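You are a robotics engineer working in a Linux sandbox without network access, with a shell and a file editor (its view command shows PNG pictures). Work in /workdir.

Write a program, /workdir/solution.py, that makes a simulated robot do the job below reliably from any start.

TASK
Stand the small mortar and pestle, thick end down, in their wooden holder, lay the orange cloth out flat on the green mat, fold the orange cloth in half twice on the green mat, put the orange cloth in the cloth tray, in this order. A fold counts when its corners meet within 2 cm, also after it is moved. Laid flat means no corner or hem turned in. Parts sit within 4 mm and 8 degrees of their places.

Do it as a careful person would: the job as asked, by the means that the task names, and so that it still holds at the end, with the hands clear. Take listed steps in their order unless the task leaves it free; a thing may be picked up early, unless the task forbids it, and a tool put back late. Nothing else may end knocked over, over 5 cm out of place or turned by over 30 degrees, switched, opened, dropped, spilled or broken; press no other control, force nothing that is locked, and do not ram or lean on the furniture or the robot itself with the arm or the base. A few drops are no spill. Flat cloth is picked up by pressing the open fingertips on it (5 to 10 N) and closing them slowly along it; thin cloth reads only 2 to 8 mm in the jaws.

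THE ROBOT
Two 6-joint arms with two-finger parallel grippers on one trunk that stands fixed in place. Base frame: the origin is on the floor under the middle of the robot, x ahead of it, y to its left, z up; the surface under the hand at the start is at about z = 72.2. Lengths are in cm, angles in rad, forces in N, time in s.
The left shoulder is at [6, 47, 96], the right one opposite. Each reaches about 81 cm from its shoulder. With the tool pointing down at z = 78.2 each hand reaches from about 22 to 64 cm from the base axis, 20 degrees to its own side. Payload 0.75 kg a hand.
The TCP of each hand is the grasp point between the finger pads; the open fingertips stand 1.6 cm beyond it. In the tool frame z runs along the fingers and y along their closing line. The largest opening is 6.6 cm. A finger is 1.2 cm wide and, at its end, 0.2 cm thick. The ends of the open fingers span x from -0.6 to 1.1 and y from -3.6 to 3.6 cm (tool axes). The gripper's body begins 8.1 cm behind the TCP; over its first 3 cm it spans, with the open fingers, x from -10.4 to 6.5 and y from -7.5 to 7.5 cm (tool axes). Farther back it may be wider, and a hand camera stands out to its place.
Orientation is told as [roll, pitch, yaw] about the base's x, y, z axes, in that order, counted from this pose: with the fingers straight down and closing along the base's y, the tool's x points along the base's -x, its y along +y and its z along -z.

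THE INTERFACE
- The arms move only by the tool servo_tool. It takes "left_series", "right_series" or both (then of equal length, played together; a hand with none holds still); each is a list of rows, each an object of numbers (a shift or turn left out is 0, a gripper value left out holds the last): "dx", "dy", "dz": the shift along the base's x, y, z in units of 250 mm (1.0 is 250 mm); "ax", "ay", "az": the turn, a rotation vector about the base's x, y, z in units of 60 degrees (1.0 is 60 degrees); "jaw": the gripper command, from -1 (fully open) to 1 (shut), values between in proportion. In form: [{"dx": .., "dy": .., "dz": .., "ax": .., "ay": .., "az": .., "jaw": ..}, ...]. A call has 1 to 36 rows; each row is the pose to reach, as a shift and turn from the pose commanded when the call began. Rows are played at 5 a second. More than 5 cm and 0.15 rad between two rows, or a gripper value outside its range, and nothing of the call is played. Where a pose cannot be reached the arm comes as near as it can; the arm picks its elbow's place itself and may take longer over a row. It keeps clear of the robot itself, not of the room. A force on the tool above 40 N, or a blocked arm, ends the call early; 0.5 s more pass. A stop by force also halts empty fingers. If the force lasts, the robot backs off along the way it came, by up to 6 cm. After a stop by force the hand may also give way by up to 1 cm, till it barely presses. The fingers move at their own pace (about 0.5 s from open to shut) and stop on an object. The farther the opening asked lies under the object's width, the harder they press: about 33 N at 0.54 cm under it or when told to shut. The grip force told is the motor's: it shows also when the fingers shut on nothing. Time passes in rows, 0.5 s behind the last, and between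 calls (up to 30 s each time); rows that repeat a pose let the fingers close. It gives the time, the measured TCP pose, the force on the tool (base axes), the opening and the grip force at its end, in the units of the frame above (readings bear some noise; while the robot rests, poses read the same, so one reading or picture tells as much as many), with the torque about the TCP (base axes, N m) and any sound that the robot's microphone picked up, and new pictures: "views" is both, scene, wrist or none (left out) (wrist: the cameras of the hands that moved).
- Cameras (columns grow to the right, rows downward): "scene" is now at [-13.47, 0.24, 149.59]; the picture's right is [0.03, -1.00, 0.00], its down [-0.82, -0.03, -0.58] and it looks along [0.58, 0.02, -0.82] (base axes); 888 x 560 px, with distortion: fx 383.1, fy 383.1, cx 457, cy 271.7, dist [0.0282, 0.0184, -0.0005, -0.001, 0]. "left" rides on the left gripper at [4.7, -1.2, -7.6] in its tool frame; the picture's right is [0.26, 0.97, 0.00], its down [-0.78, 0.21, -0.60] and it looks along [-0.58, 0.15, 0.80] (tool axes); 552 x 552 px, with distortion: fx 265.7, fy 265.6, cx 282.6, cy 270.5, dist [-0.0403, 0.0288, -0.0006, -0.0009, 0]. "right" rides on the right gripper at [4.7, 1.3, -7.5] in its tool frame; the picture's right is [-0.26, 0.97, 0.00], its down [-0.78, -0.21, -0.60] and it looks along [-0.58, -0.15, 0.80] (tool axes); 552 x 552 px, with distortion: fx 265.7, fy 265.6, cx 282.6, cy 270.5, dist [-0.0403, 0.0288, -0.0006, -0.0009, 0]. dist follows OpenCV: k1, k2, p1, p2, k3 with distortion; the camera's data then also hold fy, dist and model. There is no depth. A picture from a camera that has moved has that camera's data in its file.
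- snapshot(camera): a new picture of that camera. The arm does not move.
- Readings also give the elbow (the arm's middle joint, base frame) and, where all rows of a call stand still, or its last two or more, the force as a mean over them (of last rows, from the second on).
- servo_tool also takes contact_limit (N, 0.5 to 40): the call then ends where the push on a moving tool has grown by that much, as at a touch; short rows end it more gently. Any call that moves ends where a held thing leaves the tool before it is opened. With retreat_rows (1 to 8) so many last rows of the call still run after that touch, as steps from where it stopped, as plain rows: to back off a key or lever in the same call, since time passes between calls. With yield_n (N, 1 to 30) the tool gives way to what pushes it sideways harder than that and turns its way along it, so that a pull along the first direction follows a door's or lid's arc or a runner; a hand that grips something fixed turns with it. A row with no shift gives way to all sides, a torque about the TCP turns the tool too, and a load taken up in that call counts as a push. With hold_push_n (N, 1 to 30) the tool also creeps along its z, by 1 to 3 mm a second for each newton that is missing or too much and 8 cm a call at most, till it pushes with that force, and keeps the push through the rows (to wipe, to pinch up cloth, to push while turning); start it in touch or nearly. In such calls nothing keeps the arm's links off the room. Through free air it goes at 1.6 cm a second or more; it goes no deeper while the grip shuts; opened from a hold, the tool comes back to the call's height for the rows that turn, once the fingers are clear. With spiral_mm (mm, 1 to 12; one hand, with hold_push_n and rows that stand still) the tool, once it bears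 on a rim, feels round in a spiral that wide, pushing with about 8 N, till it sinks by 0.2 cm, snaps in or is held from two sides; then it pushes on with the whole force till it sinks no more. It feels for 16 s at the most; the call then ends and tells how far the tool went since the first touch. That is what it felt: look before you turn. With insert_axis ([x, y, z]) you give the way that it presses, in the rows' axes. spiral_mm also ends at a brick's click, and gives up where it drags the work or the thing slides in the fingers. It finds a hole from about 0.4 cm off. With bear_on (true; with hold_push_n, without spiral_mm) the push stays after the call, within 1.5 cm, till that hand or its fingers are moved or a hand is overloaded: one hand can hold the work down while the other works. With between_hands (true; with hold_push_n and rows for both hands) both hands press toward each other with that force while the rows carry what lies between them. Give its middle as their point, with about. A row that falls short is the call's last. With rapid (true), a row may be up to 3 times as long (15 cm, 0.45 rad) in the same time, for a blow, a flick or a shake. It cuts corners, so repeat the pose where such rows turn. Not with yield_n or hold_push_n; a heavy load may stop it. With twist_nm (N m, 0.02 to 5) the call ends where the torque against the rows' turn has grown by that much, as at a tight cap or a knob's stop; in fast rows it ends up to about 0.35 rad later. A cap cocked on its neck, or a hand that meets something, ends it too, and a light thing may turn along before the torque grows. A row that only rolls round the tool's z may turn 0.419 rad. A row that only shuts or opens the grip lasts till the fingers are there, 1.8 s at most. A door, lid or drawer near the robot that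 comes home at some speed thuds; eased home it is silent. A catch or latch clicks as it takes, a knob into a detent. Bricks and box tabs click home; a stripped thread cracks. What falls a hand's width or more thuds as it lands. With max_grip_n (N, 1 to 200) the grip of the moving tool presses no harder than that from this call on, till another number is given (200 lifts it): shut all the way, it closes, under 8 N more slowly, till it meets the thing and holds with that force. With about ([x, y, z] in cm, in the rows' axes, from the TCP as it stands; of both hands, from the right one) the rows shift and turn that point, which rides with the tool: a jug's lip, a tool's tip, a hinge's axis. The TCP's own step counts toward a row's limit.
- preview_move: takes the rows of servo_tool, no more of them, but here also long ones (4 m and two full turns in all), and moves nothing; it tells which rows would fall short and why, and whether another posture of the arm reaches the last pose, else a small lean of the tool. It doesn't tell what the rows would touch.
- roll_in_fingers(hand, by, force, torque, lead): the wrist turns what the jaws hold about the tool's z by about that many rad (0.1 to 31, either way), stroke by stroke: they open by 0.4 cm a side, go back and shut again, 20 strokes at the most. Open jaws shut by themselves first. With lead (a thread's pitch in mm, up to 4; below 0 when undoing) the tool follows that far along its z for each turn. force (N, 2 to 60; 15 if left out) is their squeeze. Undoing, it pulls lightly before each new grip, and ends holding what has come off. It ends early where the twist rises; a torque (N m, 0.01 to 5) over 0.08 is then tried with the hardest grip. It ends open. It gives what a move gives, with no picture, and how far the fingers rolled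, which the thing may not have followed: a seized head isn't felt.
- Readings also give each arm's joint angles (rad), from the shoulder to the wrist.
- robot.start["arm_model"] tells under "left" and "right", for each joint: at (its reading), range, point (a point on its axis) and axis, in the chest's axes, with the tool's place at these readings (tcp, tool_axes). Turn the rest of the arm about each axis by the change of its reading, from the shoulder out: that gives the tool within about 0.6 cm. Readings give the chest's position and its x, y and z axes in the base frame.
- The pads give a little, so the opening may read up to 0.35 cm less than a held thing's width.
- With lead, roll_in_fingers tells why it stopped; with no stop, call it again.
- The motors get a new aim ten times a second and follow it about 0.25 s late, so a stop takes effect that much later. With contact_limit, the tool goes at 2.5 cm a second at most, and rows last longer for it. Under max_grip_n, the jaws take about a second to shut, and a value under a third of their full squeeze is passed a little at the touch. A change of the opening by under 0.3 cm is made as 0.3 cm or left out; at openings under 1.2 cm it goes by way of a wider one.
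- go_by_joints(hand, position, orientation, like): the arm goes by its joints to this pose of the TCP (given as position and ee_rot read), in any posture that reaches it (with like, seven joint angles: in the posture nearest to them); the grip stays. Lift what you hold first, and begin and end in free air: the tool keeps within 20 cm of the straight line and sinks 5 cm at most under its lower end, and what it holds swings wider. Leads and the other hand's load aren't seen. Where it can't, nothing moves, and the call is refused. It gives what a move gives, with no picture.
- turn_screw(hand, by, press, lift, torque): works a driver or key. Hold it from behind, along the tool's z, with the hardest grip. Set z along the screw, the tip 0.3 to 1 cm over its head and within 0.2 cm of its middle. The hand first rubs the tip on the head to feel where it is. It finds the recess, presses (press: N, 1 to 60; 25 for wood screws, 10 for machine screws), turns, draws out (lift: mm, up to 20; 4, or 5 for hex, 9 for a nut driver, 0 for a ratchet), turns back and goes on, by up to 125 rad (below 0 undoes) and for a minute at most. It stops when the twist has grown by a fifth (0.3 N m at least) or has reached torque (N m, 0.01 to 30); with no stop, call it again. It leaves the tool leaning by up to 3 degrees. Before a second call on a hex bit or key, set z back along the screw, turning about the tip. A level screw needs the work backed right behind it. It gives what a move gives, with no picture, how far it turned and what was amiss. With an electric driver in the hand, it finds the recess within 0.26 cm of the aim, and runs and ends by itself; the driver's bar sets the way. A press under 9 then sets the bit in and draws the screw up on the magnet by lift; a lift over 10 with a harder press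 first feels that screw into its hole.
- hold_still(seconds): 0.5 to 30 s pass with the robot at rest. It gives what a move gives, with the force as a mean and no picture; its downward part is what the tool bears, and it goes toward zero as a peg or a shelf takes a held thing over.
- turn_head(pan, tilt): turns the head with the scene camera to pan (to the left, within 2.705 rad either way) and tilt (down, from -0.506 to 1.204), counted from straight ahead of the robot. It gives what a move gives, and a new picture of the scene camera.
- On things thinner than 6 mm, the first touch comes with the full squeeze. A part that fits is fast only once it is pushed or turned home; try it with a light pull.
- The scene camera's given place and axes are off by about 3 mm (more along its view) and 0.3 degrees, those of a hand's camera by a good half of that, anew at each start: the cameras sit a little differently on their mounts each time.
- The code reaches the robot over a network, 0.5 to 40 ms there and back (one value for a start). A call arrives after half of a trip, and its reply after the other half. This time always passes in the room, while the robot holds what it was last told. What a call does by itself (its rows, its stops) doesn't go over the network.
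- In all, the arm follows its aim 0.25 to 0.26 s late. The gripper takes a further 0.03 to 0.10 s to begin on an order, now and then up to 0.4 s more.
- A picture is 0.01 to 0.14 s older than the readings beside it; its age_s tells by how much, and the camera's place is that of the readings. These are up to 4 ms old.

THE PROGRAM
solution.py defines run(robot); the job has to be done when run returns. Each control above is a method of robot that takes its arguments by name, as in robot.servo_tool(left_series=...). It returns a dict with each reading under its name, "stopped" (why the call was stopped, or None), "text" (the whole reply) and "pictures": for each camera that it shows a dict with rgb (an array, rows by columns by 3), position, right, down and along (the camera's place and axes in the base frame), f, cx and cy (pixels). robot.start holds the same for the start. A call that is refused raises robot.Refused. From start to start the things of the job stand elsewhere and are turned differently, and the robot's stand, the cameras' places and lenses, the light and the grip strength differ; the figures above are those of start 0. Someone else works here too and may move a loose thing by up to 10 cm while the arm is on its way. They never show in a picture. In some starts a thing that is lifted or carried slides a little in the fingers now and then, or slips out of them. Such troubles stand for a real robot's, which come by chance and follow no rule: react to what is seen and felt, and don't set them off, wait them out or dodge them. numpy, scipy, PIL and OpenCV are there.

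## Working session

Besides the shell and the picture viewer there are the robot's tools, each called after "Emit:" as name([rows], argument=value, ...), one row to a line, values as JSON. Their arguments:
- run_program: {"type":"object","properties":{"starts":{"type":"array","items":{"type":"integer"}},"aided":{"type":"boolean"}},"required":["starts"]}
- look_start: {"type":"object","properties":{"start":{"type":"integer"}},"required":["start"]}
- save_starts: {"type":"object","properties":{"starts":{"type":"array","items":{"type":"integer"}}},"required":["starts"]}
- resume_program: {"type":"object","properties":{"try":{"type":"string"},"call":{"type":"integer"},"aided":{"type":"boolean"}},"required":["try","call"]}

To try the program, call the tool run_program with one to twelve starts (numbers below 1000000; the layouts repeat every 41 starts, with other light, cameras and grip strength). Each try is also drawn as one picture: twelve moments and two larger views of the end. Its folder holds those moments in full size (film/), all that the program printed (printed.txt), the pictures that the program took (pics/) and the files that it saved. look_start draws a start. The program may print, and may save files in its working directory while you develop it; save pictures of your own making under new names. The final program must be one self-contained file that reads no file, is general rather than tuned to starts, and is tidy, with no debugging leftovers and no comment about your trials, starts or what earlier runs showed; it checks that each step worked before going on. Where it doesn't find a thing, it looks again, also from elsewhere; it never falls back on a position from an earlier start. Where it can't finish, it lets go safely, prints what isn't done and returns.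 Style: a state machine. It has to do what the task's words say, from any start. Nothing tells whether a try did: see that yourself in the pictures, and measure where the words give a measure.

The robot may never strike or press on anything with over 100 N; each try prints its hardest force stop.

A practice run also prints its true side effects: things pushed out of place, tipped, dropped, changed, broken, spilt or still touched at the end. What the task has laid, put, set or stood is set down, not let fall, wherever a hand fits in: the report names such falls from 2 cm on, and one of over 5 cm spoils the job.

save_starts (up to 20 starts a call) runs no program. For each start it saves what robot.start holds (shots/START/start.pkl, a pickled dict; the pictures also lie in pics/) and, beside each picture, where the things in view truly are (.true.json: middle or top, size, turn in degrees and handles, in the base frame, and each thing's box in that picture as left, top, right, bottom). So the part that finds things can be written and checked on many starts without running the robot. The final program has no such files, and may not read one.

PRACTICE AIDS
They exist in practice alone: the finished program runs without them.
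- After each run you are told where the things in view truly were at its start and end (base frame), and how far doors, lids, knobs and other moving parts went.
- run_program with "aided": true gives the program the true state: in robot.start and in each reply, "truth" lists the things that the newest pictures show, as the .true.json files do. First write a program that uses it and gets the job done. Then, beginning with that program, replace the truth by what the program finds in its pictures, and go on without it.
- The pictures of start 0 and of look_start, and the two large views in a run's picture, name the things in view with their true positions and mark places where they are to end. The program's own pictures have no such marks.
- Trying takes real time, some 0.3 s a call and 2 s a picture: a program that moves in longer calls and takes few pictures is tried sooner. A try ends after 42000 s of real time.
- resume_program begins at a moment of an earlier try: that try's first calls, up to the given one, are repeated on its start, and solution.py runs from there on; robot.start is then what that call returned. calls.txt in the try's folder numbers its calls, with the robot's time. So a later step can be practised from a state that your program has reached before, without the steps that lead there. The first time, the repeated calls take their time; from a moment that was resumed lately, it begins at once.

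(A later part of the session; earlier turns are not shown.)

View /tmp/m.png

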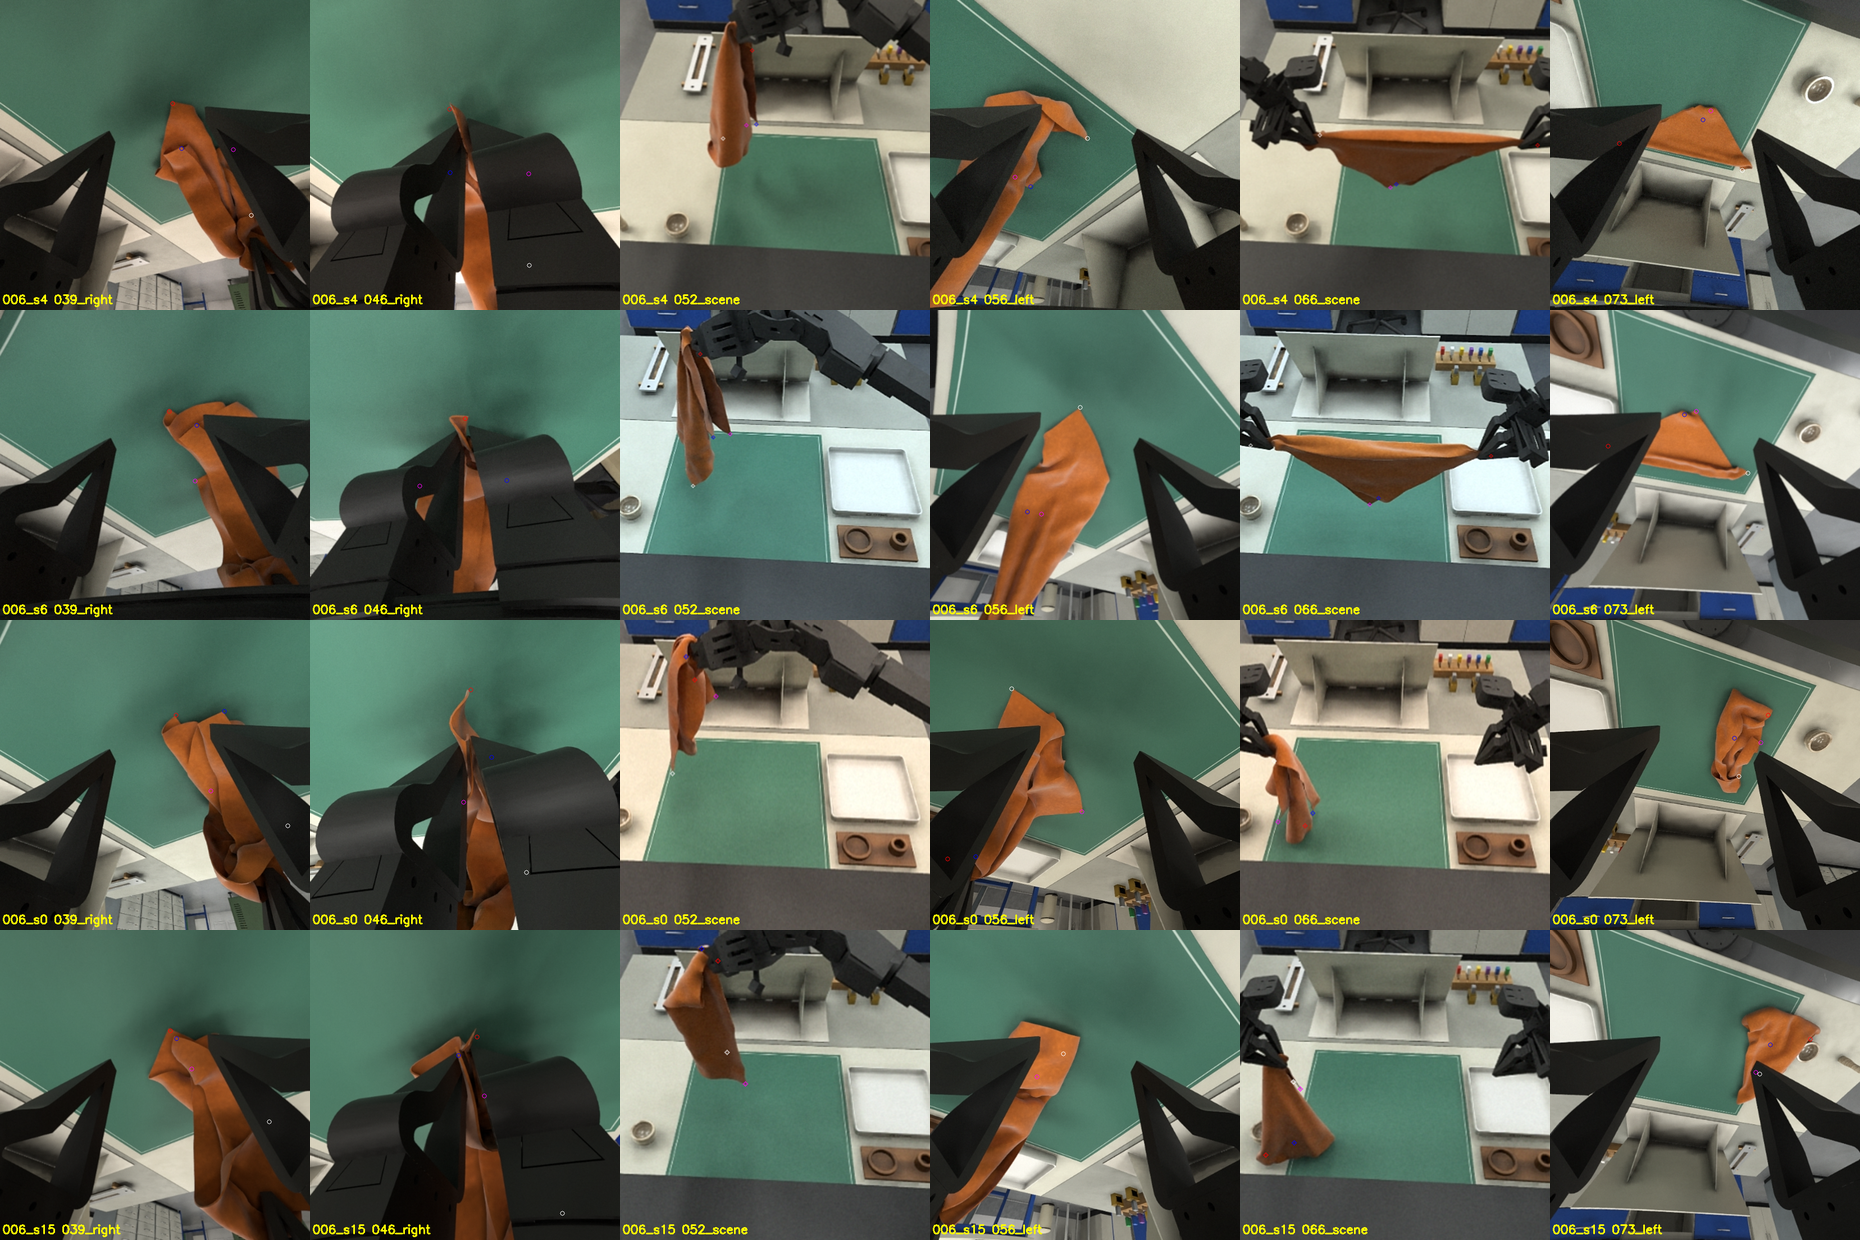

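```bash
cd /workdir && ls && cat src/10_core.py
```

```text
__pycache__
dev
pics
runs
shots
solution.py
src
start0
import cv2
import numpy as np
from scipy.ndimage import gaussian_filter1d
from scipy.optimize import least_squares
from scipy.spatial.transform import Rotation

cv2.setNumThreads(1)

# Lengths are in cm and angles in rad, in the base frame.
MAT_Z = 72.2
TABLE_Z = 72.0
MAT_HALF = np.array([20.0, 21.0])
MAT_LINE_INSET = 0.85
DECK_X = 18.0

HANDS = ("left", "right")
SIDE = {"left": 1.0, "right": -1.0}
OTHER = {"left": "right", "right": "left"}
FULL_OPENING = 6.6
FINGERTIP = np.array([0.3, 0.0, 1.6])
FINGER_OUTLINE = np.array([[0.53, 4.5, 1.6], [0.84, 3.3, 1.6], [-0.15, 3.3, 1.6], [-1.46, 4.0, 1.6]])
FINGERS_DOWN = np.diag([-1.0, 1.0, -1.0])
JOINT_FRICTION = np.array([0.0012, 0.005, 0.008, 0.003, 0.003, 0.002])
SHOULDER_FRICTION_PER_CM = 0.00017
SHOULDER_SAG_PER_CM = 0.0003
ROW_TIME = 0.2
MAX_ROWS = 36


class Trouble(Exception):
    """A step did not come out as intended."""


# ---------------------------------------------------------------- geometry

def turn(vector):
    return cv2.Rodrigues(np.asarray(vector, float))[0]


def turn_between(new, old):
    return Rotation.from_matrix(new @ old.T).as_rotvec()


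def norm(vectors):
    return np.linalg.norm(vectors, axis=-1)


def unit(vectors):
    return vectors / (norm(vectors)[..., None] + 1e-9)


def heading(angle):
    return np.stack([np.cos(angle), np.sin(angle)], -1)


def bearing(vectors):
    return np.arctan2(vectors[..., 1], vectors[..., 0])


def left_of(vectors):
    return np.stack([-vectors[..., 1], vectors[..., 0]], -1)


def wrap(angle, period=2 * np.pi):
    return (angle + period / 2) % period - period / 2


def pose(xy, z, yaw=0.0, lean=(0.0, 0.0)):
    """Place of the point between the fingertips, yaw, and the way the fingers lean from straight down."""
    return np.array([xy[0], xy[1], z, yaw, lean[0], lean[1]], float)


def raised(base, by):
    return base + pose((0, 0), by)


def tool_axes(hand_pose):
    return turn([hand_pose[5], -hand_pose[4], 0]) @ turn([0, 0, hand_pose[3]]) @ FINGERS_DOWN


# ---------------------------------------------------------------- cameras and arms

class View:
    """A picture with the best known pose of its camera."""

    def __init__(self, picture):
        self.rgb = np.ascontiguousarray(picture["rgb"])
        self.place = np.array(picture["position"], float)
        axes = np.column_stack([picture["right"], picture["down"], picture["along"]])
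        self.axes = Rotation.from_matrix(axes).as_matrix()
        self.focal = np.array([picture["f"], picture.get("fy", picture["f"])], float)
        self.middle = np.array([picture["cx"], picture["cy"]], float)
        self.distortion = np.array(picture.get("dist", np.zeros(5)), float)
        self.tool = None

    def rays(self, pixels):
        """Directions through pixels, in the camera's axes."""
        ideal = (np.asarray(pixels, float).reshape(-1, 1, 2) - self.middle) / self.focal
        flat = cv2.undistortPoints(ideal, np.eye(3), self.distortion).reshape(-1, 2)
        return np.column_stack([flat, np.ones(len(flat))])

    def on_plane(self, pixels, z):
        rays = self.rays(pixels) @ self.axes.T
        return self.place[:2] + rays[:, :2] * ((z - self.place[2]) / np.minimum(rays[:, 2], -1e-3))[:, None]

    def pixels(self, points):
        local = (np.asarray(points, float) - self.place) @ self.axes
        depth = np.maximum(local[..., 2], 1e-3)
        x, y = np.clip(local[..., 0] / depth, -3, 3), np.clip(local[..., 1] / depth, -3, 3)
        k1, k2, p1, p2, k3 = self.distortion
        r2 = x * x + y * y
        radial = 1 + r2 * (k1 + r2 * (k2 + r2 * k3))
        u = x * radial + 2 * p1 * x * y + p2 * (r2 + 2 * x * x)
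        v = y * radial + p1 * (r2 + 2 * y * y) + 2 * p2 * x * y
        return np.stack([u, v], -1) * self.focal + self.middle


class Arm:
    """Kinematics of one arm, with the faults that make it differ from its readings."""

    # Joint offsets, base shift, base tilt, link stretch, camera shift, camera turn.
    FAULT_SPREAD = np.repeat([0.04, 0.25, 0.005, 0.12, 0.2, 0.003], [6, 3, 2, 2, 3, 3])
    NO_FAULTS = np.zeros(len(FAULT_SPREAD))

    def __init__(self, hand, start):
        model = start["arm_model"][hand]
        chest = np.array(start["chest position"], float)
        self.hand = hand
        self.used = [i for i, axis in enumerate(model["axis"]) if any(axis)]
        self.axis = unit(np.array(model["axis"], float)[self.used])
        self.point = np.array(model["point"], float)[self.used] + chest
        self.at = np.array(model["at"], float)[self.used]
        self.limits = np.array(model["range"], float)[self.used]
        self.tcp = np.array(model["tcp"], float) + chest
        self.axes = Rotation.from_matrix(np.array(model["tool_axes"], float).T).as_matrix()
        self.shoulder = self.point[1]
        self.faults = self.NO_FAULTS.copy()
        self.drift = np.zeros(6)
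        self.read(start)
        camera = View(start["pictures"][hand])
        place, axes, _ = self.chain(self.joints, self.NO_FAULTS)
        self.mount = axes.T @ (camera.place - place), axes.T @ camera.axes
        self.goal = self.measured(0.0)
        self.opening = FULL_OPENING
        self.anchor(self.joints)

    def chain(self, joints, faults):
        """TCP, tool axes and Jacobian."""
        axes, shift = np.eye(3), np.zeros(3)
        hinges, pivots = np.empty((6, 3)), np.empty((6, 3))
        for i, angle in enumerate(joints + faults[:6] - self.at):
            hinges[i], pivots[i] = axes @ self.axis[i], axes @ self.point[i] + shift
            axes = axes @ turn(self.axis[i] * angle)
            shift = pivots[i] - axes @ self.point[i]
        place = axes @ self.tcp + shift
        jacobian = np.vstack([np.cross(hinges, place - pivots).T, hinges.T])
        place = place + faults[11:13] @ unit(pivots[[2, 4]] - pivots[[1, 2]])
        tilt = turn([faults[9], faults[10], 0])
        return pivots[0] + faults[6:9] + tilt @ (place - pivots[0]), tilt @ axes @ self.axes, jacobian

    def solve(self, place, axes, joints, faults):
        """Joint angles near the given ones for a tool pose."""
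        weight = np.repeat([1.0, 20.0], 3)
        for _ in range(40):
            at, now, jacobian = self.chain(joints, faults)
            miss = np.r_[place - at, turn_between(axes, now)] * weight
            if norm(miss) < 0.01:
                break
            jacobian = jacobian * weight[:, None]
            step = np.linalg.solve(jacobian.T @ jacobian + 0.5 * np.eye(6), jacobian.T @ miss)
            joints = joints + step / max(1.0, np.abs(step).max() / 0.3)
        return joints, norm(miss)

    def joints_for(self, hand_pose, near):
        axes = tool_axes(hand_pose)
        joints, miss = self.solve(hand_pose[:3] - axes @ FINGERTIP, axes, near, self.faults)
        if miss > 0.3 or np.any(joints < self.limits[:, 0]) or np.any(joints > self.limits[:, 1]):
            raise Trouble(f"the {self.hand} hand cannot reach {hand_pose.round(1)}")
        return joints

    def reaches(self, hand_pose):
        """Whether the wrist has room to spare at this pose."""
        upper, fore = norm(self.point[[2, 4]] - self.point[[1, 2]])
        length = norm(self.tcp - self.point[4]) + FINGERTIP[2]
        wrist = hand_pose[:3] - length * tool_axes(hand_pose)[:, 2] - self.shoulder
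        span = norm(wrist)
        if span > upper + fore - 2.2:
            return False
        bend = np.arccos(np.clip((upper ** 2 + span ** 2 - fore ** 2) / (2 * upper * span), -1, 1))
        return np.arcsin(wrist[2] / span) + bend > 0.21

    def outward(self, xy):
        return unit(np.asarray(xy[:2], float) - self.shoulder[:2])

    def leaning(self, xy, z, yaw, least=0.0, way=None):
        """The pose at a place with the fingers leaning no more than the reach calls for."""
        way = self.outward(xy) if way is None else way
        for lean in np.arange(least, 1.2, 0.03):
            if self.reaches(pose(xy, z, yaw, lean * way)):
                return pose(xy, z, yaw, lean * way)
        raise Trouble(f"the {self.hand} hand cannot reach {np.round(xy, 1)}")

    def read(self, reply):
        axes = Rotation.from_euler("xyz", reply[self.hand + "_ee_rot"]).as_matrix() @ FINGERS_DOWN
        joints = np.array(reply[self.hand + "_joint angles"], float)[self.used]
        self.joints, _ = self.solve(np.array(reply[self.hand + "_position"]), axes, joints, self.NO_FAULTS)
        self.width = reply[self.hand + "_grip_width"]
        self.force = np.array(reply[self.hand + "_contact_force"], float)

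    def measured(self, near_yaw=None):
        """The pose that the hand has truly come to."""
        near_yaw = self.goal[3] if near_yaw is None else near_yaw
        place, axes, _ = self.chain(self.joints, self.faults)
        tip = place + axes @ FINGERTIP
        lean = unit(axes[:2, 2]) * np.arccos(np.clip(-axes[2, 2], -1, 1))
        upright = turn([-lean[1], lean[0], 0]) @ axes @ FINGERS_DOWN
        return pose(tip, tip[2], near_yaw + wrap(bearing(upright[:, 0]) - near_yaw), lean)

    def camera(self, joints, faults):
        place, axes, _ = self.chain(joints, faults)
        return place + axes @ (self.mount[0] + faults[13:16]), axes @ turn(faults[16:19]) @ self.mount[1]

    def lag(self, joints):
        """How far friction and weight keep each joint from its command."""
        place, axes, _ = self.chain(joints, self.NO_FAULTS)
        lever = norm((place - 15 * axes[:, 2] - self.shoulder)[:2]) * np.eye(6)[1]
        return JOINT_FRICTION + SHOULDER_FRICTION_PER_CM * lever, SHOULDER_SAG_PER_CM * lever

    def command(self, joints):
        """The pose to command for the arm to come to these joints."""
        friction, sag = self.lag(joints)
        return self.chain(joints + friction * self.drift - sag, self.NO_FAULTS)[:2]

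    def anchor(self, wanted):
        """Takes it that the arm, sent to the wanted joints, has come to rest in free air."""
        self.drift = np.clip(self.drift + (wanted - self.joints) / self.lag(self.joints)[0], -1, 1)
        self.aim = self.command(self.joints)

    def halt(self):
        """After a stop the robot commands the pose that it measures."""
        self.goal = self.measured()
        self.aim = self.chain(self.joints, self.NO_FAULTS)[:2]

    def commands(self, poses):
        joints = self.joints
        for hand_pose in poses:
            before, joints = joints, self.joints_for(hand_pose, joints)
            self.drift = np.clip(self.drift + (joints - before) / 0.001, -1, 1)
            yield self.command(joints)


class Rig:
    """Moves the hands through true poses and takes pictures."""

    def __init__(self, robot):
        self.robot = robot
        self.arms = {hand: Arm(hand, robot.start) for hand in HANDS}
        self.scene_shift = np.zeros(3)

    def look(self, camera):
        reply = self.robot.snapshot(camera=camera)
        view = View(reply["pictures"][camera])
        if camera == "scene":
            view.place += self.scene_shift
        else:
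            arm = self.arms[camera]
            if camera + "_position" in reply:
                arm.read(reply)
            view.place, view.axes = arm.camera(arm.joints, arm.faults)
            view.tool = arm.chain(arm.joints, arm.faults)[:2]
        return view

    def move(self, paths, speed=20.0, openings=None, touching=False, least_time=0.0, **options):
        """Takes hands through their waypoints together; returns why it was stopped, or None."""
        paths = {hand: np.vstack([self.arms[hand].goal, path]) for hand, path in paths.items()}
        steps = np.array([np.diff(path, axis=0) for path in paths.values()])
        spans = np.maximum(norm(steps[..., :3]) / speed, norm(steps[..., 3:]) / 0.62).max(0) + 1e-6
        knots = np.r_[0, np.cumsum(spans)]
        count = int(np.ceil(max(knots[-1] + min(knots[-1], 0.4), least_time) / ROW_TIME))
        pace = np.minimum(np.minimum(np.arange(1, count + 1), np.arange(count, 0, -1)), 3)
        times = np.cumsum(pace) / pace.sum() * knots[-1]
        tracks = {}
        for hand, path in paths.items():
            poses = np.column_stack([np.interp(times, knots, column) for column in path.T])
            arm = self.arms[hand]
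            widths = np.linspace(arm.opening, (openings or {}).get(hand, arm.opening), count + 1)[1:]
            tracks[hand] = list(zip(arm.commands(poses), widths))
        stopped = self.play(tracks, **options)
        for hand, path in paths.items():
            arm = self.arms[hand]
            if not stopped:
                arm.goal = path[-1]
                if not touching:
                    arm.anchor(arm.joints_for(arm.goal, arm.joints))
        return stopped

    def play(self, tracks, **options):
        count = len(next(iter(tracks.values())))
        size = int(np.ceil(count / np.ceil(count / MAX_ROWS)))
        for first in range(0, count, size):
            series = {}
            for hand, track in tracks.items():
                arm, rows = self.arms[hand], []
                for (place, axes), width in track[first:first + size]:
                    values = np.r_[(place - arm.aim[0]) / 25, turn_between(axes, arm.aim[1]) * 3 / np.pi,
                                   1 - 2 * width / FULL_OPENING]
                    rows.append(dict(zip(("dx", "dy", "dz", "ax", "ay", "az", "jaw"), values.tolist())))
                series[hand + "_series"] = rows
            reply = self.robot.servo_tool(**series, **options)
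            for hand, track in tracks.items():
                self.arms[hand].aim, self.arms[hand].opening = track[first:first + size][-1]
            for arm in self.arms.values():
                arm.read(reply)
            if reply["stopped"]:
                for hand in tracks:
                    self.arms[hand].halt()
                return reply["stopped"]
        return None

    def grip(self, openings, steps=1, **options):
        """Moves only the fingers."""
        tracks = {}
        for hand, opening in openings.items():
            arm = self.arms[hand]
            tracks[hand] = [(arm.aim, width) for width in np.linspace(arm.opening, opening, steps + 1)[1:]]
        return self.play(tracks, **options)

    def settle(self, hands, within=0.15):
        """Works off what is left between the hands and their goals."""
        for _ in range(4):
            off = [hand for hand in hands if norm((self.arms[hand].measured() - self.arms[hand].goal)[:3]) > within]
            if not off:
                return
            self.move({hand: self.arms[hand].goal for hand in off})

    def wait(self, seconds):
        reply = self.robot.hold_still(seconds=seconds)
        for arm in self.arms.values():
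            arm.read(reply)
```

```bash
cd /workdir && cat src/20_mat.py && cat dev/harness.py dev/xcal.py dev/xcloth.py dev/build.sh dev/vw.py dev/lg dev/e6.py
```

```text
# ---------------------------------------------------------------- pictures

def disk(radius):
    return cv2.getStructuringElement(cv2.MORPH_ELLIPSE, (2 * radius + 1, 2 * radius + 1))


def sample(image, pixels, method=cv2.INTER_LINEAR):
    """Values of an image at any array of pixels; zero outside it."""
    flat = np.asarray(pixels, np.float32).reshape(-1, 2)
    padded = np.pad(flat, ((0, -len(flat) % 256), (0, 0))).reshape(-1, 256, 2)
    values = cv2.remap(image, padded, None, method).reshape((-1,) + image.shape[2:])
    return values[:len(flat)].reshape(np.shape(pixels)[:-1] + image.shape[2:])


def channels(view, blur=0.8):
    return cv2.split(cv2.GaussianBlur(view.rgb.astype(np.float32), (0, 0), blur) + 4)


def outlines(mask, least_area):
    """Outer outlines of a mask's parts, the largest first."""
    found = cv2.findContours(mask.astype(np.uint8), cv2.RETR_EXTERNAL, cv2.CHAIN_APPROX_NONE)[0]
    return [part[:, 0] for part in sorted(found, key=cv2.contourArea, reverse=True)
            if cv2.contourArea(part) > least_area]


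def fit_line(points):
    """A point on, and the direction of, the line that most of the points follow."""
    line = cv2.fitLine(np.asarray(points, np.float32), cv2.DIST_L1, 0, 0.001, 0.001).ravel().astype(float)
    return line[2:], line[:2]


def crossing(first, second):
    normals = left_of(np.array([first[1], second[1]]))
    return np.linalg.lstsq(normals, [normals[0] @ first[0], normals[1] @ second[0]], rcond=None)[0]


# ---------------------------------------------------------------- the mat, and calibration on it

MAT_NORMALS = np.array([[0, -1], [1, 0], [0, 1], [-1, 0]], float)


def green_mask(view):
    red, green, blue = channels(view)
    mask = ((green > 1.2 * red) & (green > 0.93 * blue) & (green > 35)).astype(np.uint8)
    return cv2.morphologyEx(cv2.morphologyEx(mask, cv2.MORPH_CLOSE, disk(5)), cv2.MORPH_OPEN, disk(4))


def find_mat(view):
    """Middle and yaw of the mat from its far edge and sides, as the deck may hide its near edge."""
    for outline in outlines(green_mask(view), 3000):
        points = view.on_plane(outline, MAT_Z)
        yaw = wrap(np.radians(cv2.minAreaRect(points.astype(np.float32))[2]), np.pi / 2)
        ahead, across = points @ heading(yaw), points @ left_of(heading(yaw))
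        if abs(np.ptp(across) - 2 * MAT_HALF[1]) < 3 and 25 < np.ptp(ahead) < 2 * MAT_HALF[0] + 3:
            middle = (ahead.max() - MAT_HALF[0]) * heading(yaw)
            return np.r_[middle + (across.max() + across.min()) / 2 * left_of(heading(yaw)), yaw]
    return None


def mat_corners(mat, inset):
    local = (MAT_HALF - inset) * np.array([[-1, -1], [1, -1], [1, 1], [-1, 1]])
    return mat[:2] + local @ turn([0, 0, mat[2]])[:2, :2].T


def line_peak(offsets, profile, scale):
    """Where the white line lies in a brightness profile across the mat's edge; scale is pixels per cm."""
    ground = np.interp(-1.3 * scale - 3, offsets, profile)
    if ground < 25 or profile[offsets > 3].min() < 1.2 * ground:
        return None
    for i in np.nonzero((offsets > -1.3 * scale - 2) & (offsets < -0.6 * scale + 2))[0]:
        top = profile[i]
        if profile[i - 1] < top >= profile[i + 1] and top > 1.12 * ground:
            dip = profile[i:i + int(4 * scale)].min()
            if top - dip > 0.35 * (top - ground):
                weights = profile - (top + max(ground, dip)) / 2
                run = np.cumsum(weights <= 0)
                return np.average(offsets, weights=np.where(run == run[i], np.maximum(weights, 0), 0))
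    return None


def mat_lines(view, mat):
    """The white border lines in a picture: for each side seen, its number and two rays onto it."""
    grey = sum(channels(view, 0.5)) / 3
    offsets = np.arange(-26, 7.01, 0.25)
    marks = [[] for _ in MAT_NORMALS]
    for outline in outlines(green_mask(view), 600):
        points = gaussian_filter1d(outline.astype(float), 3, axis=0, mode="wrap")
        along = unit(np.roll(points, -4, 0) - np.roll(points, 4, 0))[::4]
        points, out = points[::4], left_of(along)
        here = view.on_plane(points, MAT_Z)
        normal = left_of(unit(view.on_plane(points + along, MAT_Z) - here))
        pitch = ((view.on_plane(points + out, MAT_Z) - here) * normal).sum(1)
        facing = normal * np.sign(pitch)[:, None] @ turn([0, 0, mat[2]])[:2, :2] @ MAT_NORMALS.T
        profiles = np.mean([sample(grey, (points + k * along)[:, None] + out[:, None] * offsets[:, None],
                                   cv2.INTER_CUBIC) for k in range(-2, 3)], 0)
        for i in np.nonzero((facing.max(1) > 0.93) & (np.abs(pitch) > 1 / 18) & (np.abs(pitch) < 1 / 2.2))[0]:
            offset = line_peak(offsets, profiles[i], 1 / abs(pitch[i]))
            if offset is not None:
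                marks[facing[i].argmax()].append(points[i] + offset * out[i])
    lines = []
    for side, pixels in enumerate(marks):
        if len(pixels) >= 8:
            flat = view.rays(pixels)[:, :2] * view.focal[0]
            origin, way = fit_line(flat)
            spread = ((flat - origin) @ way)[np.abs((flat - origin) @ left_of(way)) < 0.6]
            if len(spread) >= max(8, 0.6 * len(pixels)):
                ends = origin + np.percentile(spread, [10, 90])[:, None] * way
                lines.append((side, np.column_stack([ends, [view.focal[0]] * 2])))
    return lines


def fingertip_corners(brightness, outline):
    """Snaps a finger's predicted outline to the picture and returns the two corners of its tip."""
    for reach in (12, 5, 3):
        offsets = np.arange(-reach, reach + 0.01, 0.25)
        lines = []
        for start, end in zip(outline, outline[1:]):
            way = unit(end - start)
            out = left_of(way) * np.sign(left_of(way) @ (start + end - 2 * outline.mean(0)))
            points = start + np.linspace(0.25, 0.75, 9)[:, None] * (end - start)
            profiles = sample(brightness, points[:, None] + out * offsets[:, None], cv2.INTER_CUBIC)
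            edge = offsets[np.gradient(np.log(profiles + 20), axis=1).argmax(1)]
            lines.append((start + np.median(edge) * out, way) if reach > 5 else fit_line(points + out * edge[:, None]))
        corners = np.array([crossing(lines[0], lines[1]), crossing(lines[1], lines[2])])
        outline = outline + (corners - outline[1:3])[[0, 0, 1, 1]]
    return outline[1:3]


class Calibration:
    """Fits both arms' faults and the mat's pose to the mat's lines and the fingertips in hand pictures."""

    def __init__(self, rig, mat):
        self.rig = rig
        self.mat = self.first_mat = mat
        self.sightings = []
        self.fingertips = {hand: [] for hand in HANDS}

    def add(self, hand, view):
        """Notes what a picture just taken shows; returns the number of lines in it."""
        arm = self.rig.arms[hand]
        lines = mat_lines(view, self.mat)
        if lines:
            self.sightings.append((hand, arm.joints, lines))
        if arm.width > FULL_OPENING - 0.05:
            place, axes = view.tool
            brightness = np.max(channels(view), 0)
            corners = [fingertip_corners(brightness, view.pixels(place + FINGER_OUTLINE * (1, side, 1) @ axes.T))
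                       for side in (1, -1)]
            self.fingertips[hand].append(view.rays(np.vstack(corners)) * view.focal[0])
        return len(lines)

    def unpack(self, values):
        faults = dict(zip(HANDS, values[3:].reshape(2, -1) * Arm.FAULT_SPREAD))
        return self.first_mat + values[:3] * (0.8, 0.8, 0.01), faults

    def misses(self, values):
        """Pixels between what the pictures show and what these values predict."""
        mat, faults = self.unpack(values)
        corners = np.column_stack([mat_corners(mat, MAT_LINE_INSET), [MAT_Z] * 4])
        misses = []
        for hand, joints, lines in self.sightings:
            place, axes = self.rig.arms[hand].camera(joints, faults[hand])
            planes = np.cross(corners - place, np.roll(corners, -1, 0) - place) @ axes
            misses += [rays @ planes[side] / norm(planes[side, :2]) for side, rays in lines]
        tips = np.vstack([FINGER_OUTLINE[1:3], FINGER_OUTLINE[1:3] * (1, -1, 1)])
        for hand, seen in self.fingertips.items():
            if seen:
                mount, rays = self.rig.arms[hand].mount, np.median(seen, 0)
                local = (tips - mount[0] - faults[hand][13:16]) @ turn(faults[hand][16:19]) @ mount[1]
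                misses.append((local[:, :2] / local[:, 2:] * rays[:, 2:] - rays[:, :2]).ravel() / 2)
        return np.concatenate(misses)

    def fit(self):
        """Updates the arms and the mat; returns the typical miss in pixels."""
        def residuals(values):
            misses = self.misses(values) / 0.5
            return np.r_[misses / (1 + (misses / 2) ** 2) ** 0.25, values]

        start = np.r_[(self.mat - self.first_mat) / (0.8, 0.8, 0.01),
                      np.ravel([self.rig.arms[hand].faults / Arm.FAULT_SPREAD for hand in HANDS])]
        values = least_squares(residuals, start, max_nfev=20, ftol=1e-3).x
        self.mat, faults = self.unpack(values)
        for hand in HANDS:
            self.rig.arms[hand].faults = faults[hand]
        self.rig.scene_shift = np.r_[self.mat[:2] - self.first_mat[:2], 0]
        return np.percentile(np.abs(self.misses(values)), 80)



# ---- development harness
import pickle as _pk, time as _tm, os as _os, glob as _gl, builtins as _bi, traceback as _tb
np.set_printoptions(precision=2, suppress=True, linewidth=200)
class Spy:
    def __init__(s, robot):
        s._r=robot; s.start=robot.start; s.Refused=robot.Refused; s.n=0; s.last=robot.start; s.truth=robot.start.get('truth')
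        s.f=open('log.txt','w'); s.t0=_tm.time(); _os.makedirs('v',exist_ok=True); s.rig=None
    def say(s,*a):
        _bi.print(f"[{s.n} t={s.last.get('time_s',0):.0f} r={_tm.time()-s.t0:.0f}]",*a,file=s.f,flush=True)
    def __getattr__(s,name):
        def call(**kw):
            s.n+=1
            rep=getattr(s._r,name)(**kw); s.last={**s.last,'truth':None,**rep}
            if rep.get('truth'): s.truth=rep['truth']
            if rep.get('stopped'): s.say('STOPPED',rep['stopped'])
            for l in rep['text'].split('\n'):
                if not l.startswith(('taken','stopped in','stops so','time_s','left_','right_','chest','head','left joints','right joints')) and l.strip(): s.say('TEXT',l[:200])
            with open('trace.txt','a') as f:
                _bi.print(s.n,name,rep.get('time_s'),*[f"| {h[0]} {rep.get(h+'_position')} F{rep.get(h+'_contact_force')} w{rep.get(h+'_grip_width')}" for h in HANDS if h+'_series' in kw],kw.get('camera',''),file=f)
            return rep
        return call
    def thing(s,name):
        return next((t for t in (s.truth or []) if name in t['name']),None)
SPY=None
def say(*a):
    if SPY: SPY.say(*a)
_look=Rig.look
def _spy_look(self,camera):
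    v=_look(self,camera)
    d=dict(v.__dict__); d['rgb']=cv2.imencode('.png',v.rgb[...,::-1],[cv2.IMWRITE_PNG_COMPRESSION,1])[1]
    d['truth']=SPY.last.get('truth'); d['hands']={h:(a.measured(),a.width) for h,a in self.arms.items()}
    _pk.dump(d,open(f'v/{SPY.n:03d}_{camera}.pkl','wb'))
    return v
Rig.look=_spy_look
class _P(_pk.Pickler):
    def persistent_id(s,o):
        if isinstance(o,Spy): return 'SPY'
        if isinstance(o,type) and globals().get(o.__name__) is o and o.__module__==Rig.__module__: return o.__name__
class _U(_pk.Unpickler):
    def persistent_load(s,k): return globals()[k]
def _key(rep): return '%s_%s_%s'%(*[ '%.0f'%sum(x*w for x,w in zip(rep[h+'_position'],(1,1,1))) for h in HANDS], '%.3f'%rep['head pan, tilt'][0])
def checkpoint(obj,tag):
    _os.makedirs('ck',exist_ok=True)
    _P(open(f'ck/{SPY.n:03d}.pkl','wb')).dump(obj); say('checkpoint',tag)
def restore(path):
    return _U(open(path,'rb')).load()
def run(robot):
    global SPY
    SPY=Spy(robot)
    try: main(SPY)
    except Exception:
        say(_tb.format_exc()); _bi.print(_tb.format_exc()[-600:])
    say('end')
def park_pose(hand): return pose((30, 40*SIDE[hand]), 98, -0.3*SIDE[hand])
def calibrate(robot):
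    rig=Rig(robot)
    robot.turn_head(pan=0.05, tilt=0.85)
    rig.move({h:park_pose(h) for h in HANDS})
    mat=find_mat(rig.look('scene')); say('mat',mat)
    cal=Calibration(rig,mat)
    near=[(30,24,99,-0.7,0.0),(44,26,88,-1.9,0.0),(28,24,87,-0.6,0.25)]
    over=[(28,2,100,0.1,0.0),(40,6,98,-1.7,0.0),(30,0,88,-0.2,0.3)]
    for first in HANDS:
        for a,b in zip(over,near):
            goals={}
            for h,(x,y,z,yaw,lean) in ((first,a),(OTHER[first],b)):
                goals[h]=rig.arms[h].leaning((x,mat[1]/2+(y+(6 if h!=first else 0))*SIDE[h]),z,yaw*SIDE[h],lean)
            rig.move(goals); rig.wait(0.5)
            say([(h,cal.add(h,rig.look(h)),(rig.arms[h].measured()-goals[h]).round(2)) for h in HANDS])
    t=_tm.process_time(); say('fit',cal.fit(),cal.mat,_tm.process_time()-t)
    for h in HANDS: say(h,np.degrees(rig.arms[h].faults[:6]),rig.arms[h].faults[6:])
    rig.move({h:park_pose(h) for h in HANDS})
    return rig,cal
def orange_mask(view):
    r,g,b=channels(view)
    return cv2.morphologyEx(((r>1.22*g)&(r>1.35*b)&(r>40)).astype(np.uint8),cv2.MORPH_CLOSE,disk(2))
def cloth_outline(view,mat,z=MAT_Z):
    m=orange_mask(view)
    best=None
    for o in outlines(m,200):
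        p=view.on_plane(o,z); c=np.median(p,0)
        if c[1]>mat[1]-22 and (c[0]<mat[0]+25 or p[:,0].min()<mat[0]+15): return p
def ctruth(robot):
    t=robot.thing('orange cloth'); return np.array(t['own_corners']) if t else None
def near_yaw(arm,xy,yaw,period=np.pi):
    a=bearing(arm.outward(xy))*0.6; return a+wrap(yaw-a,period)
def pinch(rig,goals,opening=6.6,push=6,steps=3):
    rig.move({h:raised(g,4) for h,g in goals.items()},openings={h:opening for h in goals})
    rig.move({h:raised(g,1.2) for h,g in goals.items()},speed=10)
    rig.move(goals,speed=5,touching=True)
    say('down',[(h,(rig.arms[h].measured()-g)[:3],rig.arms[h].force[2]) for h,g in goals.items()])
    rig.grip({h:opening for h in goals},steps=4,hold_push_n=push)
    say('pushed',[(h,(rig.arms[h].measured()-g)[:3],rig.arms[h].force[2]) for h,g in goals.items()])
    rig.grip({h:0 for h in goals},steps=steps,hold_push_n=push)
    say('shut',[(h,(rig.arms[h].measured()-g)[:3],rig.arms[h].force[2],rig.arms[h].width) for h,g in goals.items()])
    rig.move({h:raised(g,3) for h,g in goals.items()},speed=10)
    say('up',[(h,(rig.arms[h].measured()-g)[:3],rig.arms[h].width) for h,g in goals.items()])
#!/bin/bash
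# build.sh [experiment files...]: development solution.py
cd /workdir; cat src/*.py dev/harness.py "$@" > solution.py; cat src/*.py > dev/sol.py; python3 -m py_compile solution.py; date
import sys,pickle,glob,os
sys.path.insert(0,'/workdir/dev')
from sol import *
import sol
from mont import mont
np.set_printoptions(precision=2, suppress=True, linewidth=200)
def load(f):
    d=pickle.load(open(f,'rb')); v=View.__new__(View); v.__dict__.update(d)
    v.rgb=np.ascontiguousarray(cv2.imdecode(d['rgb'],1)[...,::-1]); v.name=f.split('runs/')[-1].replace('/v/',' ').replace('.pkl','').replace('start','s'); return v
def views(run,pat='*'): return [load(f) for f in sorted(glob.glob(f'/workdir/runs/{run}/v/{pat}.pkl'))]
def thing(v,name): return next((t for t in (v.truth or []) if name in t['name']),None)
def pt(u): return tuple(int(round(float(a))) for a in np.clip(u,-5000,5000))
def shown(v,im=None,mark=True):
    im=v.rgb.copy() if im is None else im
    t=thing(v,'orange cloth')
    if t and mark:
        for i,u in enumerate(v.pixels(t['own_corners'])): cv2.circle(im,pt(u),2 if v.tool is None else 4,[(255,0,0),(0,0,255),(255,255,255),(255,0,255)][i],1)
    if v.tool is None:
        c=v.pixels([40,0,84]); r=v.focal[0]*0.42
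        im=cv2.getRectSubPix(im,(int(2*r),int(2*r)),tuple(map(float,c))); im=cv2.resize(im,(552,552),interpolation=cv2.INTER_CUBIC)
    cv2.putText(im,v.name,(4,540),0,0.7,(255,255,0),2); return im
if __name__=='__main__':
    cols,size=int(sys.argv[1]),int(sys.argv[2])
    vs=[v for a in sys.argv[3:] for v in views(*a.split(':'))]
    mont([shown(v) for v in vs],cols=cols,size=(size,size))
#!/bin/bash
# lg RUN [pattern]
for d in /workdir/runs/$1; do echo "== $(basename $d)"; grep -E "${2:-.}" $d/log.txt | sed -E 's/np.float64//g; s/array//g; s/ +/ /g; s/[()]//g' | cut -c1-${3:-220}; done
def main(robot):
    rig=Rig(robot)
    rig.move({h:park_pose(h) for h in HANDS})
    def probe(h,start,end):
        arm=rig.arms[h]; rig.move({h:[raised(start,8),start]}); rig.settle([h])
        d=(end-start)[:3]
        rows=[dict(zip(('dx','dy','dz'),(d*k/24/25).tolist())) for k in range(1,25)]
        rep=robot._r.preview_move(**{h+'_series':rows}); say(h,start,rep['text'][:420].replace('\n',' | '),list(rep.keys()))
    for yaw,lean,z in ((0,0,73),(-1.57,0,73),(-1.57,0.4,73),(-0.8,0,73),(0,0,75),(0,0,77)):
        s=pose((32,12),z,yaw,(lean,0)); probe('left',s,s-pose((12,0),0))
    rig.move({'left':[raised(rig.arms['left'].goal,10),pose((36,12),80,-3.0)]}); rig.look('left')
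```

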